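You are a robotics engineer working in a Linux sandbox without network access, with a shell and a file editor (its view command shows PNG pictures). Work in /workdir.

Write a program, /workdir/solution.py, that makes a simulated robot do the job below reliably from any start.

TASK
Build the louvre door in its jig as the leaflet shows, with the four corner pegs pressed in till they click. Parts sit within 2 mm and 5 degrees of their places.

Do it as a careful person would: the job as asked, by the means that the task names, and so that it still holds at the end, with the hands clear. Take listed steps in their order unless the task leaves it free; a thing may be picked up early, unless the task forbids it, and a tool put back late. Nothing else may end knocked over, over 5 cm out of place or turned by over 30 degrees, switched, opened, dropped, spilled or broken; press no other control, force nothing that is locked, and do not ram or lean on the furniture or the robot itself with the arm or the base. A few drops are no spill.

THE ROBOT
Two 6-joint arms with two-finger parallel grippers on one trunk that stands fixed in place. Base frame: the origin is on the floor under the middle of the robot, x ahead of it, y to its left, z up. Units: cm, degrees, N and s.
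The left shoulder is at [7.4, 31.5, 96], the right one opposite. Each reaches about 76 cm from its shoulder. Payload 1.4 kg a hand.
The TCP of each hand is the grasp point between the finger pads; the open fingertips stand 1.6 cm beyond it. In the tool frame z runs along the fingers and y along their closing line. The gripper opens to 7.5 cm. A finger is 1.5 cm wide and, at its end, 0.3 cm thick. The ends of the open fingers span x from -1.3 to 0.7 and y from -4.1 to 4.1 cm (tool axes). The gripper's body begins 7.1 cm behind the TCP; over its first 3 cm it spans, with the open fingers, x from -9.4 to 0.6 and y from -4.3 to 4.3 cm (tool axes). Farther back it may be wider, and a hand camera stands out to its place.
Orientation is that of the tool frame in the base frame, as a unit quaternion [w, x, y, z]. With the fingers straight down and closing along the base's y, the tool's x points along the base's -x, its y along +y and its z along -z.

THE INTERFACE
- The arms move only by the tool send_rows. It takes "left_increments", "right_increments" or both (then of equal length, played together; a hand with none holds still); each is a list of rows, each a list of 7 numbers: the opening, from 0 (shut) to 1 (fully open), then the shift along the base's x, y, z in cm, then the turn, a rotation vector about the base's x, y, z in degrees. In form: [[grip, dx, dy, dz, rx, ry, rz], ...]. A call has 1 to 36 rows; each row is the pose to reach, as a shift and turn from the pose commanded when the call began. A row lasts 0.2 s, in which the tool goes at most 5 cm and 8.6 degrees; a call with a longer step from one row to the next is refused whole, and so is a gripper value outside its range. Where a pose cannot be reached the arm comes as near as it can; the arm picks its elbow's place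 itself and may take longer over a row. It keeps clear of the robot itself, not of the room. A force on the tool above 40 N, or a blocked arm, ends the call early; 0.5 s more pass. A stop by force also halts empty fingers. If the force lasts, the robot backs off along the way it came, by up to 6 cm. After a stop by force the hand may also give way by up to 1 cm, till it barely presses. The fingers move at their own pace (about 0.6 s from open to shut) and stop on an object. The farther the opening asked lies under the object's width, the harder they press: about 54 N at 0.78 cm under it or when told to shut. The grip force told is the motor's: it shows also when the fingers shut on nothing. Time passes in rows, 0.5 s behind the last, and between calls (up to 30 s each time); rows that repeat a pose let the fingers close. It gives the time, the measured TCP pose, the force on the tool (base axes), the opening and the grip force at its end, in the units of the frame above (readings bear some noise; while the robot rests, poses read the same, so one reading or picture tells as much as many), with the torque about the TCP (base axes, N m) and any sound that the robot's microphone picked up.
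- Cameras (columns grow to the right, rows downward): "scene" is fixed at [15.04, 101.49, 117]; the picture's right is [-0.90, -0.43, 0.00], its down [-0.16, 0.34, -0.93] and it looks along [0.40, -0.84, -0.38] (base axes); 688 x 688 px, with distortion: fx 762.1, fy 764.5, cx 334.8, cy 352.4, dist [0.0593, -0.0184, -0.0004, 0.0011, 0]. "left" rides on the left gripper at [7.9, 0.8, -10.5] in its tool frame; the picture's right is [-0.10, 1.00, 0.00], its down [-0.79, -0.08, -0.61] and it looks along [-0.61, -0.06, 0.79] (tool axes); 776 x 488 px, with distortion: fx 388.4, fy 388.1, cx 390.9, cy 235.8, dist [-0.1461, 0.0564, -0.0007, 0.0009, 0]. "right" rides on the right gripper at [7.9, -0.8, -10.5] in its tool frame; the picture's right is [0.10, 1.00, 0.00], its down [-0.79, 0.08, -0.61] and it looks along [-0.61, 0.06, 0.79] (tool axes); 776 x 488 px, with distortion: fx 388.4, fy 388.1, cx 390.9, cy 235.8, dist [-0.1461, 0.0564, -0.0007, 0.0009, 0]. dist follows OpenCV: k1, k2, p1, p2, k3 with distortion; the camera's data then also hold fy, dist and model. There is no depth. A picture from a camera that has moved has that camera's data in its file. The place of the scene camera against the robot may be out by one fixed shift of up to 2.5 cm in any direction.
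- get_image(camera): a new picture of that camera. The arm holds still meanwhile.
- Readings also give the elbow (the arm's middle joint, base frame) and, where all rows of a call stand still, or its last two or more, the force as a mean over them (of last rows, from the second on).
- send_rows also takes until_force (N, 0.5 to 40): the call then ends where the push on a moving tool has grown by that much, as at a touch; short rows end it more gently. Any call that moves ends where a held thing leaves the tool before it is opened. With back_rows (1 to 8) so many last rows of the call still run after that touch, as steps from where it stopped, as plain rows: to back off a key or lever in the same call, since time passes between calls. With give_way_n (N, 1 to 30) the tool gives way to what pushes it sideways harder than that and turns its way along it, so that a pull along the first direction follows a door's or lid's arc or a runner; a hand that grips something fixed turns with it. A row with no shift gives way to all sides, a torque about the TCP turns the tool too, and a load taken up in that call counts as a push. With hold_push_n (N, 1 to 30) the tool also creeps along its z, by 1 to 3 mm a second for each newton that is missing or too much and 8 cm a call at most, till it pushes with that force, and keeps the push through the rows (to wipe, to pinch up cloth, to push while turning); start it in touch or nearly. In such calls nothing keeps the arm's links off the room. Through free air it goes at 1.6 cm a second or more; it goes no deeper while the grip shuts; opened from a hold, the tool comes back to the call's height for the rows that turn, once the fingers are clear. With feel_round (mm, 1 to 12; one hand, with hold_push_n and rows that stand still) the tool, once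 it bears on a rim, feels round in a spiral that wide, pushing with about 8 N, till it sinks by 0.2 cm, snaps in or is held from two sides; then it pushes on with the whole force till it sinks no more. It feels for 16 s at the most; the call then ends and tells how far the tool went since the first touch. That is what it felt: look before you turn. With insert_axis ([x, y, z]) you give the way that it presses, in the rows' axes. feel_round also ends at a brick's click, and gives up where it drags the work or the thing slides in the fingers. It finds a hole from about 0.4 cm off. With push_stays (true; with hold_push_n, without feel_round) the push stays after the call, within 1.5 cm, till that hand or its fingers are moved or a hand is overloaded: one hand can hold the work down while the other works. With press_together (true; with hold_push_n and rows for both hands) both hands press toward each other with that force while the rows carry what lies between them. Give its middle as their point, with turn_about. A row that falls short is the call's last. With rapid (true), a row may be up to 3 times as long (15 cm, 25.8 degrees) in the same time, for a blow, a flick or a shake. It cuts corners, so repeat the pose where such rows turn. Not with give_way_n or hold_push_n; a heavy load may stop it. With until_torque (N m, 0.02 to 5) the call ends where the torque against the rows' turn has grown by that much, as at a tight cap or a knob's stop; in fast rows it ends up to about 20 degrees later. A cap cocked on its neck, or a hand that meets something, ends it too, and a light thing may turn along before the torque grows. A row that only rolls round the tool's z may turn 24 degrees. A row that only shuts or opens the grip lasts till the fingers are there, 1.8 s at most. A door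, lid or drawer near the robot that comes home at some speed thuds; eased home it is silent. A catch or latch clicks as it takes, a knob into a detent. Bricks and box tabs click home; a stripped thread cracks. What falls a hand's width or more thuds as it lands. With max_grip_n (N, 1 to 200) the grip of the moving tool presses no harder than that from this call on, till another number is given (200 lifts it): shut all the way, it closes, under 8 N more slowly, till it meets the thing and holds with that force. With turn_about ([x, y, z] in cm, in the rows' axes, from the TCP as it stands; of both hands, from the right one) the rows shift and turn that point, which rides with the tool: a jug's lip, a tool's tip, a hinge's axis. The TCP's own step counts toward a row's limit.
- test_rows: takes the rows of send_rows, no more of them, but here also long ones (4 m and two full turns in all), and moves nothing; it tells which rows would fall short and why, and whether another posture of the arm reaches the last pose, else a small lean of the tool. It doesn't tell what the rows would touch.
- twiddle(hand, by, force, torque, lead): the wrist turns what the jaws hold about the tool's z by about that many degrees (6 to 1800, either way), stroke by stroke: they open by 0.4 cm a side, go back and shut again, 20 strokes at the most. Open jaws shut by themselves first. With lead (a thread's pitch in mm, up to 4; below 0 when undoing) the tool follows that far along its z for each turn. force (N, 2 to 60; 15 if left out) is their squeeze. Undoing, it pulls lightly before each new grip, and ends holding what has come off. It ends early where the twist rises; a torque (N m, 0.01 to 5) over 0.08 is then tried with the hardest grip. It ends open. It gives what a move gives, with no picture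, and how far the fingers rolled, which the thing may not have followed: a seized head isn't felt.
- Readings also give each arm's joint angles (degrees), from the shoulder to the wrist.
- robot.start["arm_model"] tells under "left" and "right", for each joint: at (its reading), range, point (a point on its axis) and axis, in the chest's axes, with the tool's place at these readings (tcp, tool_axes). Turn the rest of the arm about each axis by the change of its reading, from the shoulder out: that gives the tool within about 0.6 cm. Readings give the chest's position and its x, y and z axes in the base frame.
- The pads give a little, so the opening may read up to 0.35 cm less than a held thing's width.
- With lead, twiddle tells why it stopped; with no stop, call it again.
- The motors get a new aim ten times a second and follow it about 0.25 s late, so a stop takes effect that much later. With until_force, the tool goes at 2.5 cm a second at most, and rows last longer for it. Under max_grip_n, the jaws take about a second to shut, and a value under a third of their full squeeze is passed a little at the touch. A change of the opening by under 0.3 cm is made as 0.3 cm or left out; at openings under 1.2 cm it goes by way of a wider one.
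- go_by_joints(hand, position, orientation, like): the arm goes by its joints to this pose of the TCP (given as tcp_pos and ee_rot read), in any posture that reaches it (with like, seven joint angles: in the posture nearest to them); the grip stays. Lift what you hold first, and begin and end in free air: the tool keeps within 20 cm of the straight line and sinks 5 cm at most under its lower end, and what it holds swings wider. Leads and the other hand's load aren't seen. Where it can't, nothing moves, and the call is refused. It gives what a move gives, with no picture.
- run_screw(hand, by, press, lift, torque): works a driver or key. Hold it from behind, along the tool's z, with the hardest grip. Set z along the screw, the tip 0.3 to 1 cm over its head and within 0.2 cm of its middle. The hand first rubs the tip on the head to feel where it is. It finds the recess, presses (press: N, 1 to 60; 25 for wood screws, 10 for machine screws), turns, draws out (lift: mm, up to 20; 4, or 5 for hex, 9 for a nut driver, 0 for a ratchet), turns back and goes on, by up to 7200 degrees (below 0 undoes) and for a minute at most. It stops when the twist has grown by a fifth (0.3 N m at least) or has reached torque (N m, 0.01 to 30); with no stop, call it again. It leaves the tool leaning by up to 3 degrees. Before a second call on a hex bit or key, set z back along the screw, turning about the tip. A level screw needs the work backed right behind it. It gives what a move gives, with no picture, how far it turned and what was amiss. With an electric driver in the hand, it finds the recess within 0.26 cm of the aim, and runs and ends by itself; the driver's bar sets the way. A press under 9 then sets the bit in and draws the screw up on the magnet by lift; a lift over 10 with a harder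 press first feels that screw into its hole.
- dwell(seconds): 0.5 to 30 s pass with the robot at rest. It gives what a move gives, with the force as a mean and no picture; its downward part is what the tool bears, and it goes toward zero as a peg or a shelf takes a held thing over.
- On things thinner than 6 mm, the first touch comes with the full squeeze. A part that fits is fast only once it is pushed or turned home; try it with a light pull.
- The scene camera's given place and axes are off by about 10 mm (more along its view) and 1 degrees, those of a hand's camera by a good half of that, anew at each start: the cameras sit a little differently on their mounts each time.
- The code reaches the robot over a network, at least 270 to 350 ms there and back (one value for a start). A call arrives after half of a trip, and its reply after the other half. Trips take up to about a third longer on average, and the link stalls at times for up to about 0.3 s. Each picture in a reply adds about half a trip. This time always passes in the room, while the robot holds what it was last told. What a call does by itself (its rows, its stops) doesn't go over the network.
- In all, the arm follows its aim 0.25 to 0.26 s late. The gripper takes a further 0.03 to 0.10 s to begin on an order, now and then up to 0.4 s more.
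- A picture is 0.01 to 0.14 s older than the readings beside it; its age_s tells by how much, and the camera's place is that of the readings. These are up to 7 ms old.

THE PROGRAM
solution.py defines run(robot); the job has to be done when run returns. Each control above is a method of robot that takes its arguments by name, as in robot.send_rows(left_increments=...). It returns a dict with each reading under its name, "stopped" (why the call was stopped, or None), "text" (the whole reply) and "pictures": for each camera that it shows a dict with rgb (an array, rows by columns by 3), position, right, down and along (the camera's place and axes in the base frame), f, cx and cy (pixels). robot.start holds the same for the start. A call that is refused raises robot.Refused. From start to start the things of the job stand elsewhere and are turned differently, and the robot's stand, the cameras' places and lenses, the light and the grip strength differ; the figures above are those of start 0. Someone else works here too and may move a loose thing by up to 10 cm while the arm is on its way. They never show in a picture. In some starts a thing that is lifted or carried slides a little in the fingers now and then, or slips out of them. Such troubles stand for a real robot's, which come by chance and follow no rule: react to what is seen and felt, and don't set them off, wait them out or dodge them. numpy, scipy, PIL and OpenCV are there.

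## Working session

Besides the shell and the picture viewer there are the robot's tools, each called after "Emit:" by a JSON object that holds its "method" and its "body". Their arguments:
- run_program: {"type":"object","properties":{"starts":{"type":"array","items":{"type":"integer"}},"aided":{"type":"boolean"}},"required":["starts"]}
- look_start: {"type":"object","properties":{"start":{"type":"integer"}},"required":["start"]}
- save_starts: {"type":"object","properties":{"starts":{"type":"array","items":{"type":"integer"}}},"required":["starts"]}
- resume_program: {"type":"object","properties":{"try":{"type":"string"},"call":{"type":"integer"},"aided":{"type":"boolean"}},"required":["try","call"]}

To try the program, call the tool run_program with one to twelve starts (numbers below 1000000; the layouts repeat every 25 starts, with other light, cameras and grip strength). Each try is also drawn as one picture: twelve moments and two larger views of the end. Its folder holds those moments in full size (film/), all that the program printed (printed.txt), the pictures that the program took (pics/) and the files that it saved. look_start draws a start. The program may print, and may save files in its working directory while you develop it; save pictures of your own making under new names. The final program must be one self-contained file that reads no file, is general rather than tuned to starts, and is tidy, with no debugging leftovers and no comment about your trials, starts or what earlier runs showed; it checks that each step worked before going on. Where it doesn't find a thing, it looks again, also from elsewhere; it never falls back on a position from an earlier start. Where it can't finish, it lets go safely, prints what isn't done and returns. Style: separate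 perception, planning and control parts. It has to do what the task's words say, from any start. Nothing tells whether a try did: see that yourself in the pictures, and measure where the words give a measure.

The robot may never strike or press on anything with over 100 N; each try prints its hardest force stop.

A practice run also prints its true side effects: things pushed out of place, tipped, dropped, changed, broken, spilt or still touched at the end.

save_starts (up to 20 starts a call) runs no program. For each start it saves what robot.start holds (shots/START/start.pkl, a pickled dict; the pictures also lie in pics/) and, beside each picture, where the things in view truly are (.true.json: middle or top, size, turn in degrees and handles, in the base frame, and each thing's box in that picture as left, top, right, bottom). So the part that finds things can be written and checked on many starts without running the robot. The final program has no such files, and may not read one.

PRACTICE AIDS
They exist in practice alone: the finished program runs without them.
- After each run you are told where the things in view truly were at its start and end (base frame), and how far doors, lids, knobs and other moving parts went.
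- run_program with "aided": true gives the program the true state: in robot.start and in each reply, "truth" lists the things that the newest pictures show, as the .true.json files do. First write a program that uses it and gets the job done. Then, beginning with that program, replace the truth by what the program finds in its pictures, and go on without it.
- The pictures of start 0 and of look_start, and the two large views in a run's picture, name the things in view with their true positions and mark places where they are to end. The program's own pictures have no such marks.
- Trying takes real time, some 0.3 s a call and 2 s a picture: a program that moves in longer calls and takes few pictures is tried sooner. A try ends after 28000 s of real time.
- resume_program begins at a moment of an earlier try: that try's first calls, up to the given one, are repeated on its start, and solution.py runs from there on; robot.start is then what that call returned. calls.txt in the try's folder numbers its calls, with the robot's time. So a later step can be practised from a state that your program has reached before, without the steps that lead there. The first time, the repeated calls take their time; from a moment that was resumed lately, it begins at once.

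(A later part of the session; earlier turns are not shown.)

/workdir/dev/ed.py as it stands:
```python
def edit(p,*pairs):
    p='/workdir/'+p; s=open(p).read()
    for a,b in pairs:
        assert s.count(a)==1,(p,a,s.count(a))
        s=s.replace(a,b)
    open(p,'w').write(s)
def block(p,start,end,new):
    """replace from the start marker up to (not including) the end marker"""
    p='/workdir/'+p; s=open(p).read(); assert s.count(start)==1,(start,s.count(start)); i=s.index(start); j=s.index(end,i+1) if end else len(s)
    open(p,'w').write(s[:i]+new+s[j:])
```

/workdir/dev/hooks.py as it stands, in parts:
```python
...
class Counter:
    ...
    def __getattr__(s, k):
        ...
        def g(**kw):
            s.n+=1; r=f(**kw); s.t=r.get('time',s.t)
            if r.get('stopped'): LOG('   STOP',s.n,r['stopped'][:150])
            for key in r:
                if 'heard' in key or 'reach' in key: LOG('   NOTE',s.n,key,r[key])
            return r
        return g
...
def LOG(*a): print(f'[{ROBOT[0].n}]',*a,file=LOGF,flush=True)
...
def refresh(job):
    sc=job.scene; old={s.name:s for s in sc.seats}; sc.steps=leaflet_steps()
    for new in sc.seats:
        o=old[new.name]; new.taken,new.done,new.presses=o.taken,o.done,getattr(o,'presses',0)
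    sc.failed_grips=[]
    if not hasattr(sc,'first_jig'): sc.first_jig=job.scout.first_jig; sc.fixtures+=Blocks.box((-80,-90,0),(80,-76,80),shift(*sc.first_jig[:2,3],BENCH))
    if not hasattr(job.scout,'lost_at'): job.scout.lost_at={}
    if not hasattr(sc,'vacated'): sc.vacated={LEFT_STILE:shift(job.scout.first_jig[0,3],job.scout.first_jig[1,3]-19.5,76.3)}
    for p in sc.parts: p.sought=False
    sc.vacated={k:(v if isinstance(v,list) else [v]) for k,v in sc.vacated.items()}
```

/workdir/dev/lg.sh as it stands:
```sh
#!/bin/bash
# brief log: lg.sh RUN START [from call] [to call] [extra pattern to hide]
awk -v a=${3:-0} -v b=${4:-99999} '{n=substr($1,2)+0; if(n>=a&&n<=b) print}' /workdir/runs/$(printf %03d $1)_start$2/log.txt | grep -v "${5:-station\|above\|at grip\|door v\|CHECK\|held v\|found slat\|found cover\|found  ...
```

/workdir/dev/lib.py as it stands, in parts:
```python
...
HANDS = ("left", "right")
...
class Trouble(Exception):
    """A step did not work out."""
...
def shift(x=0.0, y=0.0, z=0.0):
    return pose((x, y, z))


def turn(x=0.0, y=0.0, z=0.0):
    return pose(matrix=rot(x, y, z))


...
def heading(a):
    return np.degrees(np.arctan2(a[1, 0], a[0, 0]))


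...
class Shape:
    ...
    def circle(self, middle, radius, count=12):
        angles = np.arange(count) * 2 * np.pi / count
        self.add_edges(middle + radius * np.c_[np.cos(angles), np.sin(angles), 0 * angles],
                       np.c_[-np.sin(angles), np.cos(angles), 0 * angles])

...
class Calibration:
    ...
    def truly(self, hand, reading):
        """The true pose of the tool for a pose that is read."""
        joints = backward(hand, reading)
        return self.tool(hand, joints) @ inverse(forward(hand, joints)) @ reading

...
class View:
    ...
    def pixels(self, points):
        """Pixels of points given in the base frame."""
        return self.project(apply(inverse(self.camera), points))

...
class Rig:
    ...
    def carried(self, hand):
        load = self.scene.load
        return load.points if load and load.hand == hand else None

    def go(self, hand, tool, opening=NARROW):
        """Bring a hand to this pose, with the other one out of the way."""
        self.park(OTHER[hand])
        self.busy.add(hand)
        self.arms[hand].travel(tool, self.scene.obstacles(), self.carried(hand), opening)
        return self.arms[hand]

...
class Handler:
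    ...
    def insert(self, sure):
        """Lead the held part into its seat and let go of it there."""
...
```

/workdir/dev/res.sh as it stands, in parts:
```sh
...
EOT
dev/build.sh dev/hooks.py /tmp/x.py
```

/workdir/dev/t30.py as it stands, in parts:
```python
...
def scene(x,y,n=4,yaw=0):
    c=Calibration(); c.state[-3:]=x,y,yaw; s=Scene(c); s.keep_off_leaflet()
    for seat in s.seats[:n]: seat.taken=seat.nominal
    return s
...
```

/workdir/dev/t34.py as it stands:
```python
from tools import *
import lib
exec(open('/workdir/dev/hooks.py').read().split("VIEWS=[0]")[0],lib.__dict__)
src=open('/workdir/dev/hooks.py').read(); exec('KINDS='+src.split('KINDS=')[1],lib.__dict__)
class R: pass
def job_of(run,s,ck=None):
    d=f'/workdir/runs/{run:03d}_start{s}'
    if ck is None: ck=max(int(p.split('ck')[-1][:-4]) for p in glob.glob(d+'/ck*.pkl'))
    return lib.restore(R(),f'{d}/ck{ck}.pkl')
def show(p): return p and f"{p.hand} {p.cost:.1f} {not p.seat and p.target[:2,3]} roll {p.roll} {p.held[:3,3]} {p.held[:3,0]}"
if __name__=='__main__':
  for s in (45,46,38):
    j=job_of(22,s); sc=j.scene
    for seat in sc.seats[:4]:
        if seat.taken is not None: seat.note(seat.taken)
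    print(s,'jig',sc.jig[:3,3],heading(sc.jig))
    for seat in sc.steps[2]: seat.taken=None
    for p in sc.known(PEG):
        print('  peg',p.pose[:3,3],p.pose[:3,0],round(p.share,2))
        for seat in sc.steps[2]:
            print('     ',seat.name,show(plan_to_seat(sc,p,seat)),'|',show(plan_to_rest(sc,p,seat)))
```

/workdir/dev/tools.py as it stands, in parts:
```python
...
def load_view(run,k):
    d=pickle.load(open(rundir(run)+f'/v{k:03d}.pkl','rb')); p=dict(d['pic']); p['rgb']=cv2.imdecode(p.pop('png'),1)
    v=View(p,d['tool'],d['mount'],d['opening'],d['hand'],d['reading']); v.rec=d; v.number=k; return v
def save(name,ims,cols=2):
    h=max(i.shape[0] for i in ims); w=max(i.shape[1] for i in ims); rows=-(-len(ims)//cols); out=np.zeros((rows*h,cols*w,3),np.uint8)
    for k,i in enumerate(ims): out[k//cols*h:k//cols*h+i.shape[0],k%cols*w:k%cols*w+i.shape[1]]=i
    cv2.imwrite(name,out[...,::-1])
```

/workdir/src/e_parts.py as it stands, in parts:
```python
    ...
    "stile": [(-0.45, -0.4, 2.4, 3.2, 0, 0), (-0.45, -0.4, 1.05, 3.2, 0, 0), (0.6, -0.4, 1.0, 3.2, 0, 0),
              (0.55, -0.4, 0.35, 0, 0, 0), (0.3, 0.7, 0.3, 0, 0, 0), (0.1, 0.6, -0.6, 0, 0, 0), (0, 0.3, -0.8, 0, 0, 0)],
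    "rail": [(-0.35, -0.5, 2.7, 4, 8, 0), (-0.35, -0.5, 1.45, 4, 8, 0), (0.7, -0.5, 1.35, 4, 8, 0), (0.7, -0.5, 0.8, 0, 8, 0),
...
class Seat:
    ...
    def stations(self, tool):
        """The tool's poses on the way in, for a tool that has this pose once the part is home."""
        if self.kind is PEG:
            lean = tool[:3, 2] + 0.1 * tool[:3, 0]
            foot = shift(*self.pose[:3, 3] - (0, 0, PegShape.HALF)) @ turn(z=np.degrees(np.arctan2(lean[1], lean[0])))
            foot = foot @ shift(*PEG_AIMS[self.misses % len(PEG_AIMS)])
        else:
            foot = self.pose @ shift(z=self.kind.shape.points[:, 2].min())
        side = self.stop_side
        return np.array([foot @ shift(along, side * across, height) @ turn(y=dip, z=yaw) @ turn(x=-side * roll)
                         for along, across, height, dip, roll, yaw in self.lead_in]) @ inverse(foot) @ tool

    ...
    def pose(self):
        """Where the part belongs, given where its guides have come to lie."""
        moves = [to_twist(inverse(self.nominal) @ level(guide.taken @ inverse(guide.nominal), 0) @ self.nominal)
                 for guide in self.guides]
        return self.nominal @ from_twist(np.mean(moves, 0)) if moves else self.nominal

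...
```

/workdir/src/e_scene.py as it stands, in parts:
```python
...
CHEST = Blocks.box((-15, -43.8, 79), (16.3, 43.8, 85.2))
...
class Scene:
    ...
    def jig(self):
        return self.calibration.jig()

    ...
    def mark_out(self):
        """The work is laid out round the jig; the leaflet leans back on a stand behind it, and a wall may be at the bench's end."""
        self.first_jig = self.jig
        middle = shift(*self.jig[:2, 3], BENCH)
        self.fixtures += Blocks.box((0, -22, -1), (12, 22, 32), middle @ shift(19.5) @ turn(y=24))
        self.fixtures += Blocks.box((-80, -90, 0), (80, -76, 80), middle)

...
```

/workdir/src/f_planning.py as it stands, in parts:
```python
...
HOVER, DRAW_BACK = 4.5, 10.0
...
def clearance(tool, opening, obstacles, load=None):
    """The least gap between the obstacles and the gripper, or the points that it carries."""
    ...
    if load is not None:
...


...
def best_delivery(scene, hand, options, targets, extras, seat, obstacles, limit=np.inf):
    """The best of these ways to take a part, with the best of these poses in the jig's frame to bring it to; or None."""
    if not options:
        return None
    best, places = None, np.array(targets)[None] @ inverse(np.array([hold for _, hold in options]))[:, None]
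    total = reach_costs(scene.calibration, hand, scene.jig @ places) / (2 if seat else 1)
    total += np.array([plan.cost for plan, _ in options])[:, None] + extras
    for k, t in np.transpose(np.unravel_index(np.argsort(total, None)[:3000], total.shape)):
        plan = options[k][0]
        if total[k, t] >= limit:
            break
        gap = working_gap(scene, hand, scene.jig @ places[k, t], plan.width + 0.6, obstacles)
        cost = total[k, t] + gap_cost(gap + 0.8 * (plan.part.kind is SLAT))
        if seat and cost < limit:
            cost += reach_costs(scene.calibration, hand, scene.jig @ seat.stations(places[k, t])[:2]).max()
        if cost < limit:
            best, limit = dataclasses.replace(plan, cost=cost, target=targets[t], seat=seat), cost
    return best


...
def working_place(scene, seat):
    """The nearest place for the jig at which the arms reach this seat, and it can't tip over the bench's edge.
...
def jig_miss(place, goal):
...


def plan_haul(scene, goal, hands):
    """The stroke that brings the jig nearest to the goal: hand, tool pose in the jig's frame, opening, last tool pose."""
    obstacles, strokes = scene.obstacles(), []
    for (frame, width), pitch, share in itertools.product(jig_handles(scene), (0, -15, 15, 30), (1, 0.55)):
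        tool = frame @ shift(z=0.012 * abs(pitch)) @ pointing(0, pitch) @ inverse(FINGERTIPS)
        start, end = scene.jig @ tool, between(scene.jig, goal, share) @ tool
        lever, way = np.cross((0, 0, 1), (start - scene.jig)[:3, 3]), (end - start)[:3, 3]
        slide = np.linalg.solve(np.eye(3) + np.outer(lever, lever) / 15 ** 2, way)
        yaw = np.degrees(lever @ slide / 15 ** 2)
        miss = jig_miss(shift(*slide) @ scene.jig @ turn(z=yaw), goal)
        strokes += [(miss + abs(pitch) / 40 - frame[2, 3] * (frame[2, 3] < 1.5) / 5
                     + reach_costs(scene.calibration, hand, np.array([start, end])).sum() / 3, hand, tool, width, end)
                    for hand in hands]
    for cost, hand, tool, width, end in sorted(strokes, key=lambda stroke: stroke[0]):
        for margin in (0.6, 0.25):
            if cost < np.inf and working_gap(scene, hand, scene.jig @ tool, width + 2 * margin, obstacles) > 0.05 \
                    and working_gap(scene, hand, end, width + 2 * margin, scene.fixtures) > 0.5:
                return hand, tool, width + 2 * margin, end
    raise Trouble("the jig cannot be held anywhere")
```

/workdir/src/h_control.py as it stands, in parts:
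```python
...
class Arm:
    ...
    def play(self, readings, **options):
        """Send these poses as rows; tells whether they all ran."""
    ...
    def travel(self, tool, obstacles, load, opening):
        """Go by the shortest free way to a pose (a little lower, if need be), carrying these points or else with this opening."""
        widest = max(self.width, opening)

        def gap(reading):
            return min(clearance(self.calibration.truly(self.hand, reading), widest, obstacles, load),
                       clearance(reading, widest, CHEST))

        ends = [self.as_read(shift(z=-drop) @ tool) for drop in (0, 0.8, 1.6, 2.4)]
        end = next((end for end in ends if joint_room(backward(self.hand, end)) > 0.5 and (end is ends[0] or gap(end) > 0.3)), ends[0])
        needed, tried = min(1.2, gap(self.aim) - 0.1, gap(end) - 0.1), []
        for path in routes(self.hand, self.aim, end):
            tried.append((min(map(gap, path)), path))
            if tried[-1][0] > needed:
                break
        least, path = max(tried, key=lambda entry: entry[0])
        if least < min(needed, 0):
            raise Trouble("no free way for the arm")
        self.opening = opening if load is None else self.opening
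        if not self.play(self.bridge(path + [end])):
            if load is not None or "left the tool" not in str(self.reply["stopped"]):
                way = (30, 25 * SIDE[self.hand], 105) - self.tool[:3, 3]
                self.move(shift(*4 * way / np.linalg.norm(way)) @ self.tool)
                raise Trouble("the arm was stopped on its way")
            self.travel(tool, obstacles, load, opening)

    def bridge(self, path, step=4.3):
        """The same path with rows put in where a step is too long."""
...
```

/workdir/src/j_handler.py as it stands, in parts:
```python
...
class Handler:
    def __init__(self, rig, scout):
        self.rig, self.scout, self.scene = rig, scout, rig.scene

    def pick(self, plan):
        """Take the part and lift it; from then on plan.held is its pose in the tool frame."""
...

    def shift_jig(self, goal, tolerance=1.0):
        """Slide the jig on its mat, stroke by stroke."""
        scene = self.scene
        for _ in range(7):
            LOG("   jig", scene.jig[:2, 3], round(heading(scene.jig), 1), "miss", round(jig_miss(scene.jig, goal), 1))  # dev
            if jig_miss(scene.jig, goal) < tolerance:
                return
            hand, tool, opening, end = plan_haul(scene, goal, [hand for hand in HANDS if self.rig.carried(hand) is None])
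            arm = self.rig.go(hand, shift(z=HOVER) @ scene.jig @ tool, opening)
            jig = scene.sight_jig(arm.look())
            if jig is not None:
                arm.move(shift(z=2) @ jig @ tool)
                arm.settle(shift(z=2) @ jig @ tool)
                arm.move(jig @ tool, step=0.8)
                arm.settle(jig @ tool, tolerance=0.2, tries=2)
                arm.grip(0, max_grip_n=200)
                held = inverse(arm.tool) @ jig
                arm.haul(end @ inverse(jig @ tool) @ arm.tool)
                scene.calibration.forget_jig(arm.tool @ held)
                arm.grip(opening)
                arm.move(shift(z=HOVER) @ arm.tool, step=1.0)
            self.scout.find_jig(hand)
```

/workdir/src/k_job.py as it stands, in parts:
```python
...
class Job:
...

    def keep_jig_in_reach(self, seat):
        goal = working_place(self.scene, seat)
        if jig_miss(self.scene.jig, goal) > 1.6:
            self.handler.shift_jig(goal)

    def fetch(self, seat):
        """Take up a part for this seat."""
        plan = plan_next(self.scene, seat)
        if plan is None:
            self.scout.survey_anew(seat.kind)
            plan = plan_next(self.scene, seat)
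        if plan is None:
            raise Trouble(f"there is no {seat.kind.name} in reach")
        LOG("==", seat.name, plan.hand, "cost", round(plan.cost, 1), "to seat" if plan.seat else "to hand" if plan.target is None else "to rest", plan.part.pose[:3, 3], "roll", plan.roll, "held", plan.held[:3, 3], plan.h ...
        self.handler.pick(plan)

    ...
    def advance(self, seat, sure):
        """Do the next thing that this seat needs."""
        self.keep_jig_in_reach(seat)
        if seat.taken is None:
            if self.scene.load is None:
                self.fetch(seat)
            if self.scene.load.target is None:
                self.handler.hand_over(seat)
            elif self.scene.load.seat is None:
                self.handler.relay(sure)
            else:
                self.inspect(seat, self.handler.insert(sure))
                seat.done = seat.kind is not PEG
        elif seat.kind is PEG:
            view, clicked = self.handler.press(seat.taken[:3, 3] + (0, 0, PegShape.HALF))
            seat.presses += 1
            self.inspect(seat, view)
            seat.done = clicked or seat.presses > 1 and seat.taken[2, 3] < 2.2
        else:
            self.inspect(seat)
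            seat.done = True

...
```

```bash
cd /workdir; dev/lg.sh 47 192 53 205 "CHECK\|either\|found\|haul\|find jig" | head -90
```

```text
[53] jig [31.23 13.67] -0.3 miss 5.5
[56] door v25 n=65 s=0.80 [-0.13 0.08 0.05 -0.15 -0.08 -0.06]
[73] jig [34. 13.83] -3.3 miss 3.5
[73] TROUBLE the jig cannot be held anywhere
[73] jig [34. 13.83] -3.3 miss 2.7
[75] door v27 n=76 s=0.82 [-0.06 -0.15 0.14 0.15 0.09 -0.02]
[94] jig [35.35 13.53] -2.1 miss 1.7
[94] TROUBLE the jig cannot be held anywhere
[94] == left stile left cost 0.3 to seat [30.81 -6.68 76.24] roll 0 held [-2.47 0. 1.15] [-1. 0. -0.09]
[96] part v29 75 0.97 [-0.08 0.03 0.25 -0.06 -0.06 -0.14]
[101] at grip [-0.03 0.02 0.04 0.1 -0.01 0.29]
[107] held v31 n=32 s=0.80 [ 0.04 0.01 0.04 -0.06 0.04 0.24] 
[107] door v31 n=85 s=0.86 [-0.18 0.09 0.04 0.12 -0.2 -0.25]
[110] above [-0.41 -0.39 2.35 -0.06 3.33 -0.04]
[111] station [-0.28 -0.44 1.17 -0.17 3.1 -0.03]
[112] station [ 0.14 -0.38 1.2 0.04 4.01 0.09]
[113] station [ 0.2 -0.51 0.62 -0.23 0.72 -0.2 ]
[114] station [ 0.17 -0.02 0.57 -1.25 0.34 -0.61]
[115] station [ 0.16 -0. 0.25 -1.23 -0. -0.5 ]
[116] station [ 0.14 -0.24 0.23 -1.22 0. -0.73]
[117] strained v32 n=75 s=0.87 [ 0.13 0.04 -0.04 0.34 -0.15 -0.03]
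[117] DEPTH left stile 0.26 0.36
[121] door v33 n=115 s=0.65 [ 0.04 0.06 0.17 0.37 -0.1 -0.15]
[121] in seat [(72, 0.91), (79, 1.0)]
[121] RESULT left stile v33 (72, 0.91, ([-0.04, -0.05, 0.18, -0.55, -0.33, -0.78]), (0.28))
[123] door v34 n=230 s=0.70 [ 0.04 -0.06 0.22 0.47 -0. -0.06]
[123] in seat [(103, 0.84), (116, 0.94)]
[123] RESULT left stile v34 (103, 0.84, ([-0.05, 0. , 0.12, -2.32, 0.5 , -0.89]), (0.31))
[123] TROUBLE the left stile does not sit right
[123] == left stile left cost 0.3 to seat [35.69 23.13 78.12] roll 0 held [-2.47 0. 1.15] [-1. 0. -0.09]
[125] part v35 78 0.99 [-0.01 -0.18 0.13 -0.36 -0.26 -0.04]
[128] at grip [ 0.02 -0.04 -0.04 0.21 -0.34 0.15]
[134] held v37 n=35 s=0.85 [ 0.12 0.01 0.05 -0.15 -0.68 -0. ] 
[134] door v37 n=85 s=0.84 [-0.06 0.03 0.03 0.03 -0.12 -0.06]
[136] above [-0.37 -0.34 2.3 0. 3.29 0.07]
[137] station [-0.29 -0.35 1.02 0. 3.27 0.07]
[138] station [ 0.13 -0.34 1.13 0.07 4.41 -0.03]
[139] station [ 0.19 -0.42 0.58 -0.31 1.23 -0.07]
[140] station [ 0.14 -0.07 0.45 -1.66 0.84 -0.34]
[141] station [ 0.15 -0.02 0.16 -1.77 0.49 -0.34]
[142] station [ 0.1 -0.24 0.14 -1.77 0.61 -0.68]
[143] strained v38 n=74 s=0.84 [ 0.15 0.02 -0.09 0.28 -0.22 0.03]
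[143] DEPTH left stile 0.37 0.53
[148] held v40 n=36 s=0.92 [-0.01 0.02 0.04 -0.14 -0.71 0.02] 
[148] door v40 n=84 s=0.87 [-0.01 0.03 0.03 0.07 -0.09 -0.01]
[152] above [-0.37 -0.36 2.4 -0.07 3.15 0.07]
[153] station [-0.28 -0.33 1.14 -0.07 3.02 0.18]
[154] station [ 0.08 -0.27 1.13 0.12 4.27 0.2 ]
[155] station [ 0.12 -0.47 0.61 -0.36 0.86 0.04]
[156] station [ 0.07 0.06 0.5 -1.27 0.59 -0.25]
[157] station [ 0.13 0.05 0.24 -1.38 0.25 -0.25]
[158] station [ 0.06 -0.11 0.24 -1.37 0.14 -0.48]
[159] strained v41 n=73 s=0.84 [ 0.13 0.05 -0.08 0.29 -0.24 0.06]
[159] DEPTH left stile 0.31 0.45
[164] held v43 n=37 s=0.88 [ 0. 0. -0.04 -0.04 0.36 -0.06] 
[174] laid v44 (72, 0.96, ([ 0.33, 0.53, 0.04, -0.05, 0.18, 2.25]))
[174] TROUBLE the left stile does not go in
[174] == left stile left cost 0.3 to seat [26.12 -6.34 76.49] roll 0 held [-2.47 -0. 1.15] [-1. 0. -0.09]
[176] part v45 63 0.93 [ 0.21 0.12 0.05 -0.05 -0.03 0.31]
[182] at grip [-0. 0.14 -0.01 -0.11 0.18 -0.14]
[188] held v47 n=37 s=0.95 [ 0.06 0.02 0.04 -0.18 -3.07 0.01] SLID
[188] door v47 n=88 s=0.89 [ 0. 0.04 0.05 0.07 -0.1 -0.05]
[190] above [-0.27 -0.4 2.33 -0.04 3.2 -0.08]
[191] station [-0.32 -0.5 1.06 -0.04 3.08 -0.19]
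[192] station [ 0.11 -0.35 1.2 0.03 4.32 -0.18]
[193] station [ 0.12 -0.52 0.61 -0.11 0.69 -0.35]
[194] station [ 0.1 0.33 0.41 -0.72 0.42 0.38]
[195] station [ 0.07 0.22 -0.02 -0.83 0.08 0.27]
[196] station [-0.01 0.1 -0.04 -0.82 0.08 0.15]
[197] strained v48 n=75 s=0.85 [ 0.05 0.03 -0.06 0.23 -0.08 0. ]
[197] DEPTH left stile 0.02 0.12
[201] door v49 n=164 s=0.90 [ 0.01 -0.14 0.09 0.02 -0.08 0.15]
[201] in seat [(76, 0.97), (76, 0.97)]
[201] RESULT left stile v49 (76, 0.97, ([-0.01, 0. , 0.02, -0.16, -0.07, 0.02]), (0.04))
[201] == right stile right cost 0.3 to seat [ 30.95 -13.12 76.27] roll 0 held [-2.47 0. 1.15] [-1. -0. -0.09]
[204] part v50 93 0.92 [-0.28 -0.41 0.03 -0.17 -0.28 -1.05]
```

```bash
cd /workdir; cat > dev/st.py <<'EOF'
import sys,glob,re,numpy as np
what=sys.argv[1]; idx=[int(x) for x in sys.argv[2].split(',')]
for run in sys.argv[3:]:
  for f in sorted(glob.glob(f'/workdir/runs/{run}_start*/log.txt')):
    rows=[];hand=''
    for l in open(f):
        if '==' in l and what in l: hand=l.split()[4+(what=='strip')]
        if 'above  ' in l: rows=[]
        if 'above  ' in l or 'station' in l:
            rows.append(np.array([float(x) for x in l.split('[')[2].split(']')[0].split()]))
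        if 'DEPTH' in l and what in l:
            w=l.split(); print(f.split('/')[-2][9:],w[2][0]+hand[0],'|'.join('%5.2f %5.2f %5.2f %4.1f %4.1f %4.1f'%tuple(rows[i]) for i in idx if i<len(rows)),w[-1])
EOF
python3 dev/st.py stile 3,4,6 045 047 | cut -c1-140; sed -n '/^def jig_shape/,/^def /p' src/b_shapes.py | head -30; grep -n "^PANEL\|^BENCH\|JIG_FLOOR.*=" src/b_shapes.py
```

```text
152 ll -0.02 -0.44  0.51  0.1  1.1  0.1|-0.04  0.07  0.38 -1.0  0.8 -0.5|-0.10 -0.11  0.13 -1.1  0.7 -0.7 0.55
152 ll  0.11 -0.40  0.54 -0.1  1.0  0.2| 0.07  0.03  0.40 -1.1  0.4 -0.5|-0.03 -0.21  0.14 -1.1  0.3 -0.5 0.06
152 rr  0.06  0.34  0.53  0.2  0.9  0.5| 0.15 -0.06  0.52  1.1 -0.2  0.2|-0.07  0.05 -0.05  0.8  0.0  0.2 0.09
166 ll  0.21 -0.49  0.62 -0.1  1.2  0.1| 0.21  0.28  0.44 -0.5  0.5  0.2| 0.18  0.11 -0.01 -0.7 -0.0  0.1 0.08
166 rr  0.14  0.42  0.67 -0.0  1.1 -0.1| 0.13 -0.06  0.39  0.9  0.3  0.2|-0.07 -0.03 -0.02  0.9  0.1  0.1 0.12
167 ll  0.18 -0.58  0.65  0.0  1.1  0.0| 0.14  0.29  0.42 -0.7  0.6  0.2| 0.12  0.07 -0.01 -0.7  0.2  0.1 0.15
167 rr  0.12  0.50  0.55  0.7  1.2  0.0| 0.09 -0.14  0.25  0.9  0.4 -0.1|-0.03  0.12  0.00  1.1 -0.1  0.1 0.05
168 lr  0.09 -0.44  0.55 -0.3  0.7  0.1|-0.13  0.16  0.30 -0.9  0.8  0.0|-0.07  0.13  0.04 -0.0  0.2  0.1 0.05
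168 rr  0.06  0.57  0.67  0.3  1.0  0.5| 0.09  0.01  0.59  1.0  0.3  0.3|-0.01  0.16 -0.05  1.1 -0.1  0.2 0.12
182 ll  0.12 -0.43  0.47 -0.1  0.8 -0.2| 0.08  0.25  0.34 -1.3  0.2 -0.0|-0.01  0.05 -0.02 -0.8  0.0 -0.1 0.13
182 rr  0.14  0.30  0.62  0.3  1.0  0.1| 0.13 -0.13  0.36  1.3  0.2  0.2|-0.02  0.00  0.00  1.4  0.0  0.2 0.2
177 ll  0.11 -0.35  0.47 -0.6  0.9  0.2| 0.07  0.18  0.26 -1.7  0.6 -0.3| 0.01  0.07 -0.00 -1.0 -0.1 -0.0 0.04
177 rr -0.03  0.23  0.44 -0.7  1.1 -0.1| 0.09 -0.02  0.19  1.1  0.3  0.1|-0.03  0.03 -0.05  1.1  0.2  0.1 0.08
183 ll  0.20 -0.57  0.66 -0.1  0.8  0.1| 0.18 -0.11  0.51 -0.7  0.4 -0.5| 0.13 -0.20  0.26 -0.9  0.0 -0.5 0.38
183 ll  0.16 -0.47  0.58 -0.3  0.9 -0.1| 0.10  0.29  0.46 -0.6  0.6  0.2| 0.13  0.10 -0.02 -0.7  0.1  0.1 0.1
183 rr  0.16  0.42  0.61  0.3  1.1 -0.1| 0.17 -0.11  0.48  1.2  0.6  0.2| 0.02 -0.03 -0.02  0.4  0.1  0.1 0.06
192 ll  0.20 -0.51  0.62 -0.2  0.7 -0.2| 0.17 -0.02  0.57 -1.2  0.3 -0.6| 0.14 -0.24  0.23 -1.2  0.0 -0.7 0.36
192 ll  0.19 -0.42  0.58 -0.3  1.2 -0.1| 0.14 -0.07  0.45 -1.7  0.8 -0.3| 0.10 -0.24  0.14 -1.8  0.6 -0.7 0.53
192 ll  0.12 -0.47  0.61 -0.4  0.9  0.0| 0.07  0.06  0.50 -1.3  0.6 -0.2| 0.06 -0.11  0.24 -1.4  0.1 -0.5 0.45
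192 ll  0.12 -0.52  0.61 -0.1  0.7 -0.3| 0.10  0.33  0.41 -0.7  0.4  0.4|-0.01  0.10 -0.04 -0.8  0.1  0.1 0.12
192 rr  0.14  0.23  0.79  0.3  1.3  0.1| 0.12 -0.19  0.47  1.4  0.6 -0.0|-0.00  0.00  0.02  1.4  0.2  0.0 0.19
199 ll  0.16 -0.42  0.69 -0.2  1.0 -0.1| 0.14  0.18  0.52 -1.1  0.5  0.3|-0.04 -0.05  0.06 -1.1  0.2  0.1 0.12
199 rr  0.18  0.41  0.61  0.4  1.0 -0.0| 0.18 -0.12  0.45  1.1  0.2 -0.1| 0.03  0.09  0.02  1.2  0.1  0.1 0.07
207 ll  0.10 -0.45  0.48 -0.3  0.7 -0.3| 0.06  0.15  0.39 -1.0  0.2 -0.3| 0.04  0.05 -0.02 -0.8  0.1 -0.1 0.07
207 rr  0.04  0.50  0.51  0.2  0.6  0.3| 0.13 -0.19  0.46  0.8 -0.2  0.1|-0.07 -0.06 -0.03  0.9 -0.2  0.3 0.13
def jig_shape():
    """The origin is the middle of the jig's floor; x points away from the red corners."""
    shape, length, width, depth = Shape(), 16.1, 13.3, JIG_FLOOR - BENCH
    shape.box((-length, -width, -depth), (length, width, 0))
    shape.box((-10.75, -7.75, 0), (10.75, 7.75, PANEL))
    for e in BOTH:
        for x, y, z, count in ((length, width, 0, 24), (length, width, -depth, 20), (10.75, 7.75, PANEL, 12)):
            shape.line((-x, e * y, z), (x, e * y, z), count)
            shape.line((e * x, -y, z), (e * x, y, z), count - 4)
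        for t in BOTH:
            shape.line((e * length, t * width, 0), (e * length, t * width, -depth), 3)
            for z, bevel, sides in ((0, 0, 6), (0.79, 0, 2), (0.98, 0.21, 6)):
                x, y = 14.59 + bevel, 11.59 + bevel
                ring = [(10.37, y), (x, y), (x, 7.37), (15.78, 7.37), (15.78, 12.78), (10.37, 12.78), (10.37, y)]
                for a, b, count in zip(ring, ring[1:], (6, 6, 2, 8, 8, 2)[:sides]):
                    shape.line((e * a[0], t * a[1], z), (e * b[0], t * b[1], z), count)
                for corner in ((10.37, y), (x, 7.37)) if z else ():
                    shape.box((e * corner[0], t * corner[1], 0), (e * 15.78, t * 12.78, z))
    return shape


def stile_shape(side):
7:BENCH, TRAY_TOP, JIG_FLOOR = 74.0, 74.9, 76.6
8:PANEL, DOOR_TOP, SLANT = 0.25, 2.8, 35.0
```

```bash
cd /workdir/dev; cat > /tmp/t.py <<'EOF'
import sys; sys.path.insert(0,'/workdir/dev')
from t34 import *
ims=[]
for run,s,ks in ((47,192,(4,8)),(47,207,(4,8))):
    j=job_of(run,s,53); x0,y0=j.scene.first_jig[:2,3]
    for k in ks:
        v=load_view((run,s),k); im=v.rgb.copy()
        for dx in (16,19.5,24,28,32):
            p=v.pixels(np.array([(x0+dx,y0+y,74) for y in np.linspace(-25,25,26)])).round().astype(int)
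            for q in p: cv2.circle(im,tuple(map(int,q)),2,(255,0,255) if dx!=19.5 else (0,255,255),-1)
        ims.append(cv2.resize(im,None,fx=.8,fy=.8))
save('/tmp/a.png',ims,2)
EOF
python3 /tmp/t.py
```

```text
(no output)
```

View /tmp/a.png

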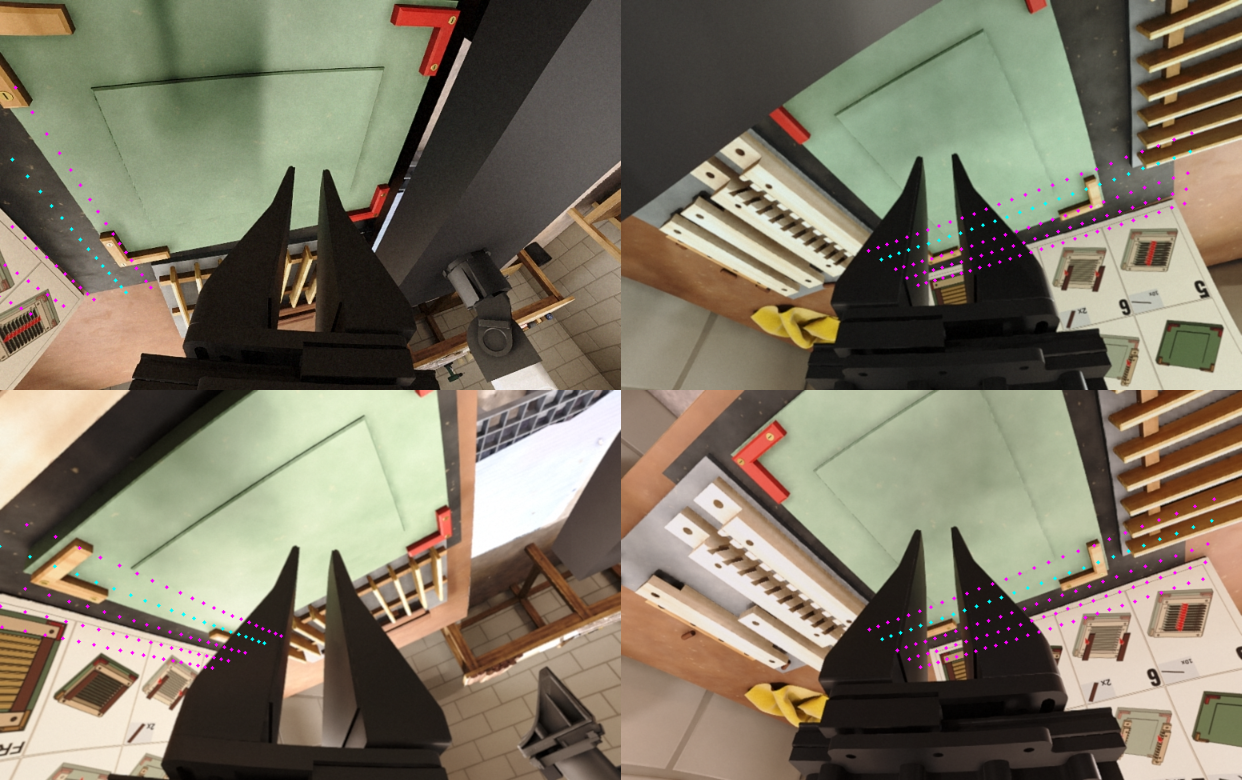

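```bash
cd /workdir; cat > /tmp/e.py <<'EOF'
import sys; sys.path.insert(0,'/workdir/dev')
from ed import *
edit('src/e_scene.py',("middle @ shift(19.5) @ turn(y=24)","middle @ shift(22) @ turn(y=24)"))
edit('src/e_parts.py',
("""              (0.55, -0.4, 0.35, 0, 0, 0), (0.3, 0.7, 0.3, 0, 0, 0), (0.1, 0.6, -0.6, 0, 0, 0), (0, 0.3, -0.8, 0, 0, 0)],""",
"""              (0.55, -0.4, 0.42, -0.6, 0, 0), (0.1, 0.75, 0.4, -0.6, 0, 1.2), (0.05, 0.7, -0.6, 0, 0, 1.2),
              (0, 0.3, -0.8, 0, 0, 0.3)],"""),
("turn(y=dip, z=yaw) @ turn(x=-side * roll)","turn(y=dip, z=side * yaw) @ turn(x=-side * roll)"))
edit('src/h_control.py',
("""        self.opening = opening if load is None else self.opening
        if not self.play(self.bridge(path + [end])):
""","""        rows = self.bridge(path + [end])
        if load is None:  # the fingers close up only once nothing is between them
            hemmed_in = list(itertools.takewhile(lambda row: gap(row, opening) < 0.5, [self.aim, *rows[:-1]]))
            if opening < self.width - 0.3 and hemmed_in and self.play(rows[:len(hemmed_in)]):
                rows = rows[len(hemmed_in):]
            self.opening = opening
        if not self.play(rows):
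"""),
("""        def gap(reading):
            return min(clearance(self.calibration.truly(self.hand, reading), widest, obstacles, load),
                       clearance(reading, widest, CHEST))
""","""        def gap(reading, width=max(self.width, opening)):
            return min(clearance(self.calibration.truly(self.hand, reading), width, obstacles, load), clearance(reading, width, CHEST))
"""),
("""        widest = max(self.width, opening)

""",""),
)
block('src/j_handler.py',"    def shift_jig(self","            arm = self.rig.go(hand, shift(z=HOVER) @ scene.jig @ tool, opening)",
'''    def shift_jig(self, seat):
        """Slide the jig on its mat, stroke by stroke, to where the arms reach this seat."""
        scene = self.scene
        for tolerance in (1.6, 1.0, 1.0, 1.2, 1.6):
            goal, free = working_place(scene, seat), [hand for hand in HANDS if self.rig.carried(hand) is None]
            if jig_miss(scene.jig, goal) < tolerance or self.strokes > 24 or not (stroke := plan_haul(scene, goal, free)):
                return
            LOG("   jig", scene.jig[:2, 3], round(heading(scene.jig), 1), "miss", round(jig_miss(scene.jig, goal), 1))  # dev
            hand, tool, opening, end = stroke
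            self.strokes += 1
''')
edit('src/j_handler.py',("""        self.rig, self.scout, self.scene = rig, scout, rig.scene
""","""        self.rig, self.scout, self.scene = rig, scout, rig.scene
        self.strokes = 0
"""))
edit('src/f_planning.py',("""    raise Trouble("the jig cannot be held anywhere")""","    return None"),
("hand, tool pose in the jig's frame, opening, last tool pose.","hand, tool pose in the jig's frame, opening, last tool pose; or None."))
block('src/k_job.py',"    def keep_jig_in_reach","    def fetch","")
edit('src/k_job.py',("self.keep_jig_in_reach(seat)","self.handler.shift_jig(seat)"))
edit('dev/hooks.py',("    sc.failed_grips=[]\n","    sc.failed_grips=[]; job.handler.strokes=0\n"),
("             if 'heard' in key or 'reach' in key: LOG('   NOTE',s.n,key,r[key])\n" if False else "if 'heard' in key or 'reach' in key: LOG('   NOTE',s.n,key,r[key])",
 "if 'heard' in key or 'reach' in key: LOG('   NOTE',s.n,key,r[key],*([r[key.split()[0]+k] for k in ('_tcp_pos','_ee_rot','_joint angles')] if 'reach' in key else []))"))
EOF
python3 /tmp/e.py; sed -n '/def travel/,/def bridge/p' src/h_control.py; dev/lg.sh 47 183 1780 1830 | head -20;  dev/lg.sh 47 183 1930 2000 | head -20; dev/lg.sh 47 192 870 990 | head -50
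```

```text
    def travel(self, tool, obstacles, load, opening):
        """Go by the shortest free way to a pose (a little lower, if need be), carrying these points or else with this opening."""
        def gap(reading, width=max(self.width, opening)):
            return min(clearance(self.calibration.truly(self.hand, reading), width, obstacles, load), clearance(reading, width, CHEST))

        ends = [self.as_read(shift(z=-drop) @ tool) for drop in (0, 0.8, 1.6, 2.4)]
        end = next((end for end in ends if joint_room(backward(self.hand, end)) > 0.5 and (end is ends[0] or gap(end) > 0.3)), ends[0])
        needed, tried = min(1.2, gap(self.aim) - 0.1, gap(end) - 0.1), []
        for path in routes(self.hand, self.aim, end):
            tried.append((min(map(gap, path)), path))
            if tried[-1][0] > needed:
                break
        least, path = max(tried, key=lambda entry: entry[0])
        if least < min(needed, 0):
            raise Trouble("no free way for the arm")
        rows = self.bridge(path + [end])
        if load is None:  # the fingers close up only once nothing is between them
            hemmed_in = list(itertools.takewhile(lambda row: gap(row, opening) < 0.5, [self.aim, *rows[:-1]]))
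            if opening < self.width - 0.3 and hemmed_in and self.play(rows[:len(hemmed_in)]):
                rows = rows[len(hemmed_in):]
            self.opening = opening
        if not self.play(rows):
            if load is not None or "left the tool" not in str(self.reply["stopped"]):
                way = (30, 25 * SIDE[self.hand], 105) - self.tool[:3, 3]
                self.move(shift(*4 * way / np.linalg.norm(way)) @ self.tool)
                raise Trouble("the arm was stopped on its way")
            self.travel(tool, obstacles, load, opening)

    def bridge(self, path, step=4.3):
[1783] find jig [(963, 0.71, [37.7, 14.3]), (23, 0.06, [11.5, -19.3]), (955, 0.7, [37.7, 14.3]), (963, 0.71, [37.7, 14.3])]
[1783] jig [37.65 14.28] -1.4 miss 2.0
[1788] haul 0.0 [0. 0. 0.] [0. 0. 0.] [1.8, -0.6, 0.7]
[1789] haul 1.1 [0.1 0.12 0.22] [0.07 0.08 0.15] [-3.4, 1.5, 0.9]
[1790] haul 2.0 [ 0.07 -0.02 0.39] [-0.02 -0.09 0.11] [-2.5, 0.8, -0.7]
[1795] find jig [(982, 0.71, [37.6, 14.3]), (22, 0.05, [14.5, -21.9]), (738, 0.56, [33.6, 14.4]), (985, 0.72, [37.6, 14.3])]
[1795] == slat 9 left cost 7.5 to seat [18.94 39.56 76.5 ] roll 20 held [-2.98 -0.24 1.97] [-1. 0. 0.09]
[1797] either 45 0.41 41 0.38 gain -5 [-0.22 -0.02 0.34 0.01 0.04 -0.29]
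[1797] part v328 45 0.41 [ 0.04 0.11 0.13 0.03 -0.2 -0.49]
[1797] LOST a slat was lost [18.94 39.56 76.5 ]
[1807] close slat [18.81 39.91 76.97] 0.67 128 -> [18.97 39.91 76.98] [-0.08 1. -0.02] 0.53 28 [332, 333]
[1811] close slat [28.54 34.74 75.59] 0.55 82 -> [29.09 34.93 75.67] [ 0.99 0.13 -0. ] 0.49 27 [334, 335]
[1816] close slat [35.52 26.71 78.91] 0.55 65 -> [35.66 26.2 77.55] [-1. 0.03 0.01] -0.0 -25 [336, 337]
[1830] close slat [18.79 40.07 76.89] 0.73 294 -> [18.86 40.02 76.9 ] [-0.08 1. -0.05] 0.58 46 [343, 344]
[1934] haul 0.0 [0. 0. 0.] [0. 0. 0.] [-1.4, -0.3, 0.6]
[1935] haul 1.3 [-0.21 0.08 0.33] [-0.14 0.05 0.22] [-1.1, 0.8, 1.2]
[1936] haul 2.0 [-0.2 -0.1 0.5] [ 0.01 -0.12 0.11] [-1.5, 0.4, -1.4]
[1941] find jig [(995, 0.73, [37.6, 14.3]), (48, 0.11, [10.6, -15.6]), (740, 0.56, [33.6, 14.4]), (996, 0.73, [37.6, 14.3])]
[1949] == slat 9 left cost 9.9 to seat [18.67 40.11 76.73] roll -27 held [-1.5 0.32 1.49] [ 0.98 -0. 0.17]
[1951] either 56 0.72 54 0.64 gain -7 [-0.19 0.27 0.18 -0.06 -0.01 0.09]
[1951] part v371 56 0.72 [-0.1 0.31 0.1 -0.09 -0.05 0.13]
[1955] light width 1.09 [ 0.16 0.13 -0.09 -0.3 0.36 0.03]
[1956] NOTE 1956 heard thud
[1962] either 35 0.57 36 0.61 gain 3 [ 0.12 0.01 -0.33 0.66 6.66 -0.34]
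[1974] strained v374 n=762 s=0.79 [ 0.12 0.3 -0.33 -0.05 0.06 -0.17]
[1974] DEPTH slat 9 1.48 1.7
[1980] either 37 0.58 45 0.71 gain 13 [-0.27 0.05 0.21 -0.18 11.85 1.3 ]
[1989] laid v377 (102, 0.94, ([ 0.01, -0.09, 0.12, 0.07, 0.33, -0.63]))
[1989] TROUBLE the slat 9 does not go in
[1989] jig [37.67 14.31] -1.5 miss 1.9
[1997] haul 0.0 [0. 0. 0.] [0. 0. 0.] [-0.1, 0.6, 0.0]
[1998] haul 1.3 [-0.09 -0.05 0.19] [-0.06 -0.03 0.12] [0.3, 0.7, -0.3]
[1999] haul 2.1 [-0.29 0.1 0.36] [-0.13 0.1 0.12] [0.1, -0.8, -0.5]
[872] either 24 0.86 23 0.82 gain -2 [-0.03 -0.01 0.07 -0.65 1.93 0.11]
[881] strained v192 n=541 s=0.77 [ 0.05 -0.15 -0.17 -0.33 -0.12 0.11]
[881] DEPTH slat 9 1.0 1.25
[887] either 26 0.90 31 0.97 gain 6 [-0.18 0.01 0.36 0.03 7.34 -0.05]
[895] laid v195 (59, 0.84, ([ 0.11, -0.12, 0.02, -0. , -0.03, -0.28]))
[895] TROUBLE the slat 9 does not go in
[895] == slat 9 left cost 0.3 to seat [25.26 42.59 76.46] roll 0 held [-3. -0. 1.5] [-1. 0. -0.09]
[897] either 119 0.78 119 0.78 gain 0 [-0.49 -0.09 -0.01 -0.17 -0.26 -0.12]
[897] part v196 119 0.78 [-0.49 -0.09 -0.01 -0.18 -0.25 -0.12]
[907] either 35 0.56 36 0.59 gain 2 [ 0.03 0.04 0.41 0.64 -2.89 0.13]
[917] strained v199 n=682 s=0.74 [ 0.1 0.06 -0.17 -0.04 -0.28 0.12]
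[917] DEPTH slat 9 0.09 0.29
[923] in seat [(76, 0.87), (74, 0.89)]
[923] RESULT slat 9 v201 (76, 0.87, ([ 0.02, 0. , -0.01, 0.04, -0.04, -0.04]), (0.03))
[925] in seat [(94, 0.81), (102, 0.81)]
[925] review slat 10 v202 (94, 0.81, (0.13))
[925] in seat [(62, 0.91), (47, 0.78)]
[925] review slat 1 v202 (62, 0.91, (0.17))
[925] in seat [(61, 0.88), (46, 0.77)]
[925] review slat 2 v202 (61, 0.88, (0.05))
[925] in seat [(62, 0.77), (96, 0.85)]
[925] review slat 3 v202 (62, 0.77, (0.05))
[925] in seat [(68, 0.7), (89, 0.82)]
[925] review slat 4 v202 (89, 0.82, (0.27))
[925] in seat [(90, 0.74), (92, 0.74)]
[925] review slat 5 v202 (90, 0.74, (0.15))
[925] in seat [(85, 0.71), (105, 0.76)]
[925] review slat 6 v202 (85, 0.71, (0.14))
[925] in seat [(67, 0.64), (85, 0.67)]
[925] review slat 7 v202 (67, 0.64, (-0.02))
[925] in seat [(95, 0.82), (96, 0.83)]
[925] review slat 8 v202 (95, 0.82, (0.12))
[925] in seat [(89, 0.87), (104, 0.82)]
[925] review slat 9 v202 (89, 0.87, (0.02))
[925] == left cover strip left cost 2.0 to seat [30.87 54.27 76.53] roll 0 held [-4.51 0. 1.72] [ 1. -0. -0.09]
[927] either 67 0.87 67 0.87 gain 0 [-0.1 0.15 -0.1 -0.31 0.3 0.17]
[927] part v203 67 0.87 [-0.09 0.15 -0.09 -0.19 0.26 0.17]
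[935] either 35 0.83 40 0.91 gain 7 [-0.03 -0.01 -0.11 0.39 -1.97 -0.24]
[943] strained v206 n=641 s=0.79 [ 0.01 -0.17 -0.2 -0.2 -0.21 -0.29]
[943] DEPTH left cover strip 0.23 0.36
[947] in seat [(51, 0.85), (51, 0.85)]
[947] RESULT left cover strip v207 (51, 0.85, ([ 0.22, -0.02, 0.02, -0.16, 0.19, -0.41]), (0.07))
[947] == right cover strip left cost 2.1 to seat [31.4 60.11 76.6 ] roll 0 held [-4.51 -0. 1.73] [ 1. -0. -0.09]
[949] either 37 0.45 37 0.45 gain 0 [-1.16 0.16 -0.21 -0.09 -0.2 -0.04]
[949] part v208 37 0.45 [-1.15 0.16 -0.18 -0.04 -0.29 -0.07]
[949] LOST a cover strip was lost [31.4 60.11 76.6 ]
[960] close cover strip [32.28 59.1 76.57] 0.94 145 -> [32.43 58.82 76.61] [-0.98 0.2 0.01] 0.77 82 [212, 213]
[960] == right cover strip left cost 2.1 to seat [32.43 58.82 76.61] roll 0 held [-4.51 0. 1.72] [ 1. -0. -0.09]
[962] either 56 0.97 56 0.97 gain 0 [-0.06 -0.26 -0.19 -0.06 0.59 0. ]
[962] part v214 56 0.97 [-0.04 -0.26 -0.15 -0.08 0.44 -0.02]
```

```bash
cd /workdir; for r in 041 042 045 047; do for f in runs/${r}_start*/log.txt; do awk -v s=${f:14:3} '/== slat/{c=$0; cost=$7} /DEPTH slat/{ if (cost>1.5 || $6>0.45) {sub(/.*cost/,"",c); gsub(/  */," ",c); print s, $4, c, "->", $5, $6}}' $f; done; done | cut -c1-150
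```

```text
135 4  0.3 to seat [36.23 36.58 76.56] roll 0 held [-3. 0. 1.5] [-1. -0. -0.09] -> 0.94 1.04
135 9  0.3 to seat [51.81 36.56 76.53] roll 0 held [-3. -0. 1.5] [-1. -0. -0.09] -> 1.05 1.18
138 6  2.2 to seat [57.41 32.2 76.5 ] roll 0 held [-3. 0. 1.5] [ 1. -0. 0.09] -> -0.17 -0.07
138 7  3.0 to seat [60.54 32.21 76.5 ] roll 10 held [-3. -0.12 1.49] [ 1. -0. 0.09] -> -0.06 0.08
138 8  5.4 to seat [63.69 32.22 76.47] roll -20 held [-3. 0.24 1.46] [-1. -0. -0.09] -> 0.08 0.17
138 9  6.4 to seat [65.53 31.9 76.43] roll -20 held [-2.98 0.24 1.97] [-1. -0. 0.09] -> 0.03 0.19
139 2  0.4 to seat [31.59 28.03 76.38] roll 0 held [-3. 0. 1.5] [ 1. -0. 0.09] -> 0.66 0.86
139 2  0.4 to seat [31.4 27.64 76.47] roll 0 held [-3. 0. 1.5] [ 1. -0. 0.09] -> 0.66 0.84
139 2  0.4 to seat [31.4 27.49 76.53] roll 0 held [-3. 0. 1.5] [ 1. -0. 0.09] -> 1.27 1.53
139 2  0.4 to seat [31.27 27.47 76.42] roll 0 held [-3. -0. 1.5] [ 1. -0. 0.09] -> 0.68 0.9
139 2  0.4 to seat [31.26 27.15 76.42] roll 0 held [-3. 0. 1.5] [ 1. -0. 0.09] -> 0.95 1.16
139 3  0.4 to seat [34.68 27.99 76.4 ] roll 0 held [-3. -0. 1.5] [ 1. -0. 0.09] -> 1.95 2.14
139 3  0.4 to seat [34.26 27.72 76.48] roll 0 held [-3. 0. 1.5] [ 1. -0. 0.09] -> 0.64 0.8
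139 3  0.4 to seat [34.21 27.39 76.44] roll 0 held [-3. 0. 1.5] [ 1. -0. 0.09] -> 0.6 0.79
139 3  0.4 to seat [34.15 26.96 76.43] roll 0 held [-3. 0. 1.5] [ 1. -0. 0.09] -> 0.95 1.13
139 4  0.4 to seat [37.77 27.86 76.22] roll 0 held [-3. 0. 1.5] [ 1. -0. 0.09] -> 0.7 0.84
139 4  0.4 to seat [37.04 27.65 76.43] roll 0 held [-3. 0. 1.5] [ 1. -0. 0.09] -> 0.83 1.04
139 4  0.4 to seat [36.97 27.47 76.36] roll 0 held [-3. -0. 1.5] [ 1. -0. 0.09] -> 0.55 0.73
139 4  0.4 to seat [36.64 27.12 76.39] roll 0 held [-3. 0. 1.5] [ 1. -0. 0.09] -> 1.05 1.24
139 8  0.4 to seat [50.22 27.71 76.45] roll 0 held [-3. 0. 1.5] [ 1. -0. 0.09] -> 0.82 1.03
139 8  0.4 to seat [49.2 27.1 76.62] roll 0 held [-3. 0. 1.5] [ 1. -0. 0.09] -> 0.78 0.95
140 4  0.4 to seat [46.12 28.11 76.5 ] roll 0 held [-3. 0. 1.5] [ 1. -0. 0.09] -> 1.31 1.57
140 8  2.9 to seat [58.55 27.84 76.48] roll 10 held [-3. -0.12 1.49] [ 1. -0. 0.09] -> 0.08 0.32
140 9  5.0 to seat [61.69 27.86 76.43] roll -10 held [-3. 0.12 1.69] [-1. 0. 0.] -> -0.01 0.09
153 8  2.9 to seat [57.44 43.04 76.45] roll 10 held [-3. -0.12 1.49] [ 1. -0. 0.09] -> -0.01 0.08
153 9  3.7 to seat [60.55 43.17 76.48] roll 10 held [-2.97 -0.12 1.09] [ 0.97 -0. 0.26] -> 0.07 0.15
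166 9  1.8 to seat [21.73 43.12 76.42] roll 0 held [-1.53 -0. 1.41] [-0.94 -0. -0.34] -> -0.03 -0.0
167 8  4.8 to seat [18.96 43.42 76.33] roll 0 held [-0.12 -0. 1.93] [-0.94 -0. -0.34] -> -0.06 -0.0
167 9  9.3 to seat [15.96 43.81 76.32] roll 0 held [1.48 0. 1.89] [-1. 0. -0.09] -> 1.21 1.37
168 7  2.9 to seat [57.81 24.63 76.45] roll 10 held [-3. -0.12 1.49] [ 1. -0. 0.09] -> -0.11 -0.02
168 8  3.5 to seat [60.85 24.34 76.44] roll -10 held [-3. 0.12 1.69] [-1. -0. 0.] -> -0.11 0.02
168 9  5.4 to seat [63.98 24.02 76.4 ] roll -20 held [-3. 0.24 1.46] [-1. -0. -0.09] -> -0.15 -0.06
177 7  1.7 to seat [55.87 45.04 76.57] roll 0 held [-2.97 0. 1.1 ] [ 0.97 -0. 0.26] -> -0.02 0.15
177 9  2.9 to seat [58.28 44.87 76.41] roll 10 held [-3. -0.12 1.49] [ 1. -0. 0.09] -> 0.05 0.2
183 8  2.7 to seat [22.03 39.97 76.54] roll 0 held [-1.53 0. 1.41] [ 0.94 -0. 0.34] -> 0.13 0.13
183 9  9.9 to seat [18.67 40.11 76.73] roll -27 held [-1.5 0.32 1.49] [ 0.98 -0. 0.17] -> 1.48 1.7
192 8  5.1 to seat [18.97 43.42 76.44] roll 0 held [-0.12 -0. 1.93] [-0.94 -0. -0.34] -> -0.23 -0.1
192 9  9.3 to seat [15.9 43.77 76.36] roll 0 held [1.48 0. 1.89] [-1. -0. -0.09] -> 1.0 1.25
199 8  1.6 to seat [21.53 30. 76.47] roll 0 held [-2.98 0. 2.01] [ 1. -0. -0.09] -> 0.18 0.23
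199 9  7.4 to hand [37.4 27.31 76.22] roll 0 held [-2.97 0. 1.14] [-1. 0. -0.09] -> 0.11 0.11
207 8  2.6 to seat [57.9 40.41 76.4 ] roll 0 held [-2.94 0. 0.9 ] [ 0.94 -0. 0.34] -> -0.1 -0.04
207 9  3.4 to seat [60.99 40.37 76.41] roll 10 held [-2.97 -0.12 1.09] [ 0.97 -0. 0.26] -> -0.06 0.03
```

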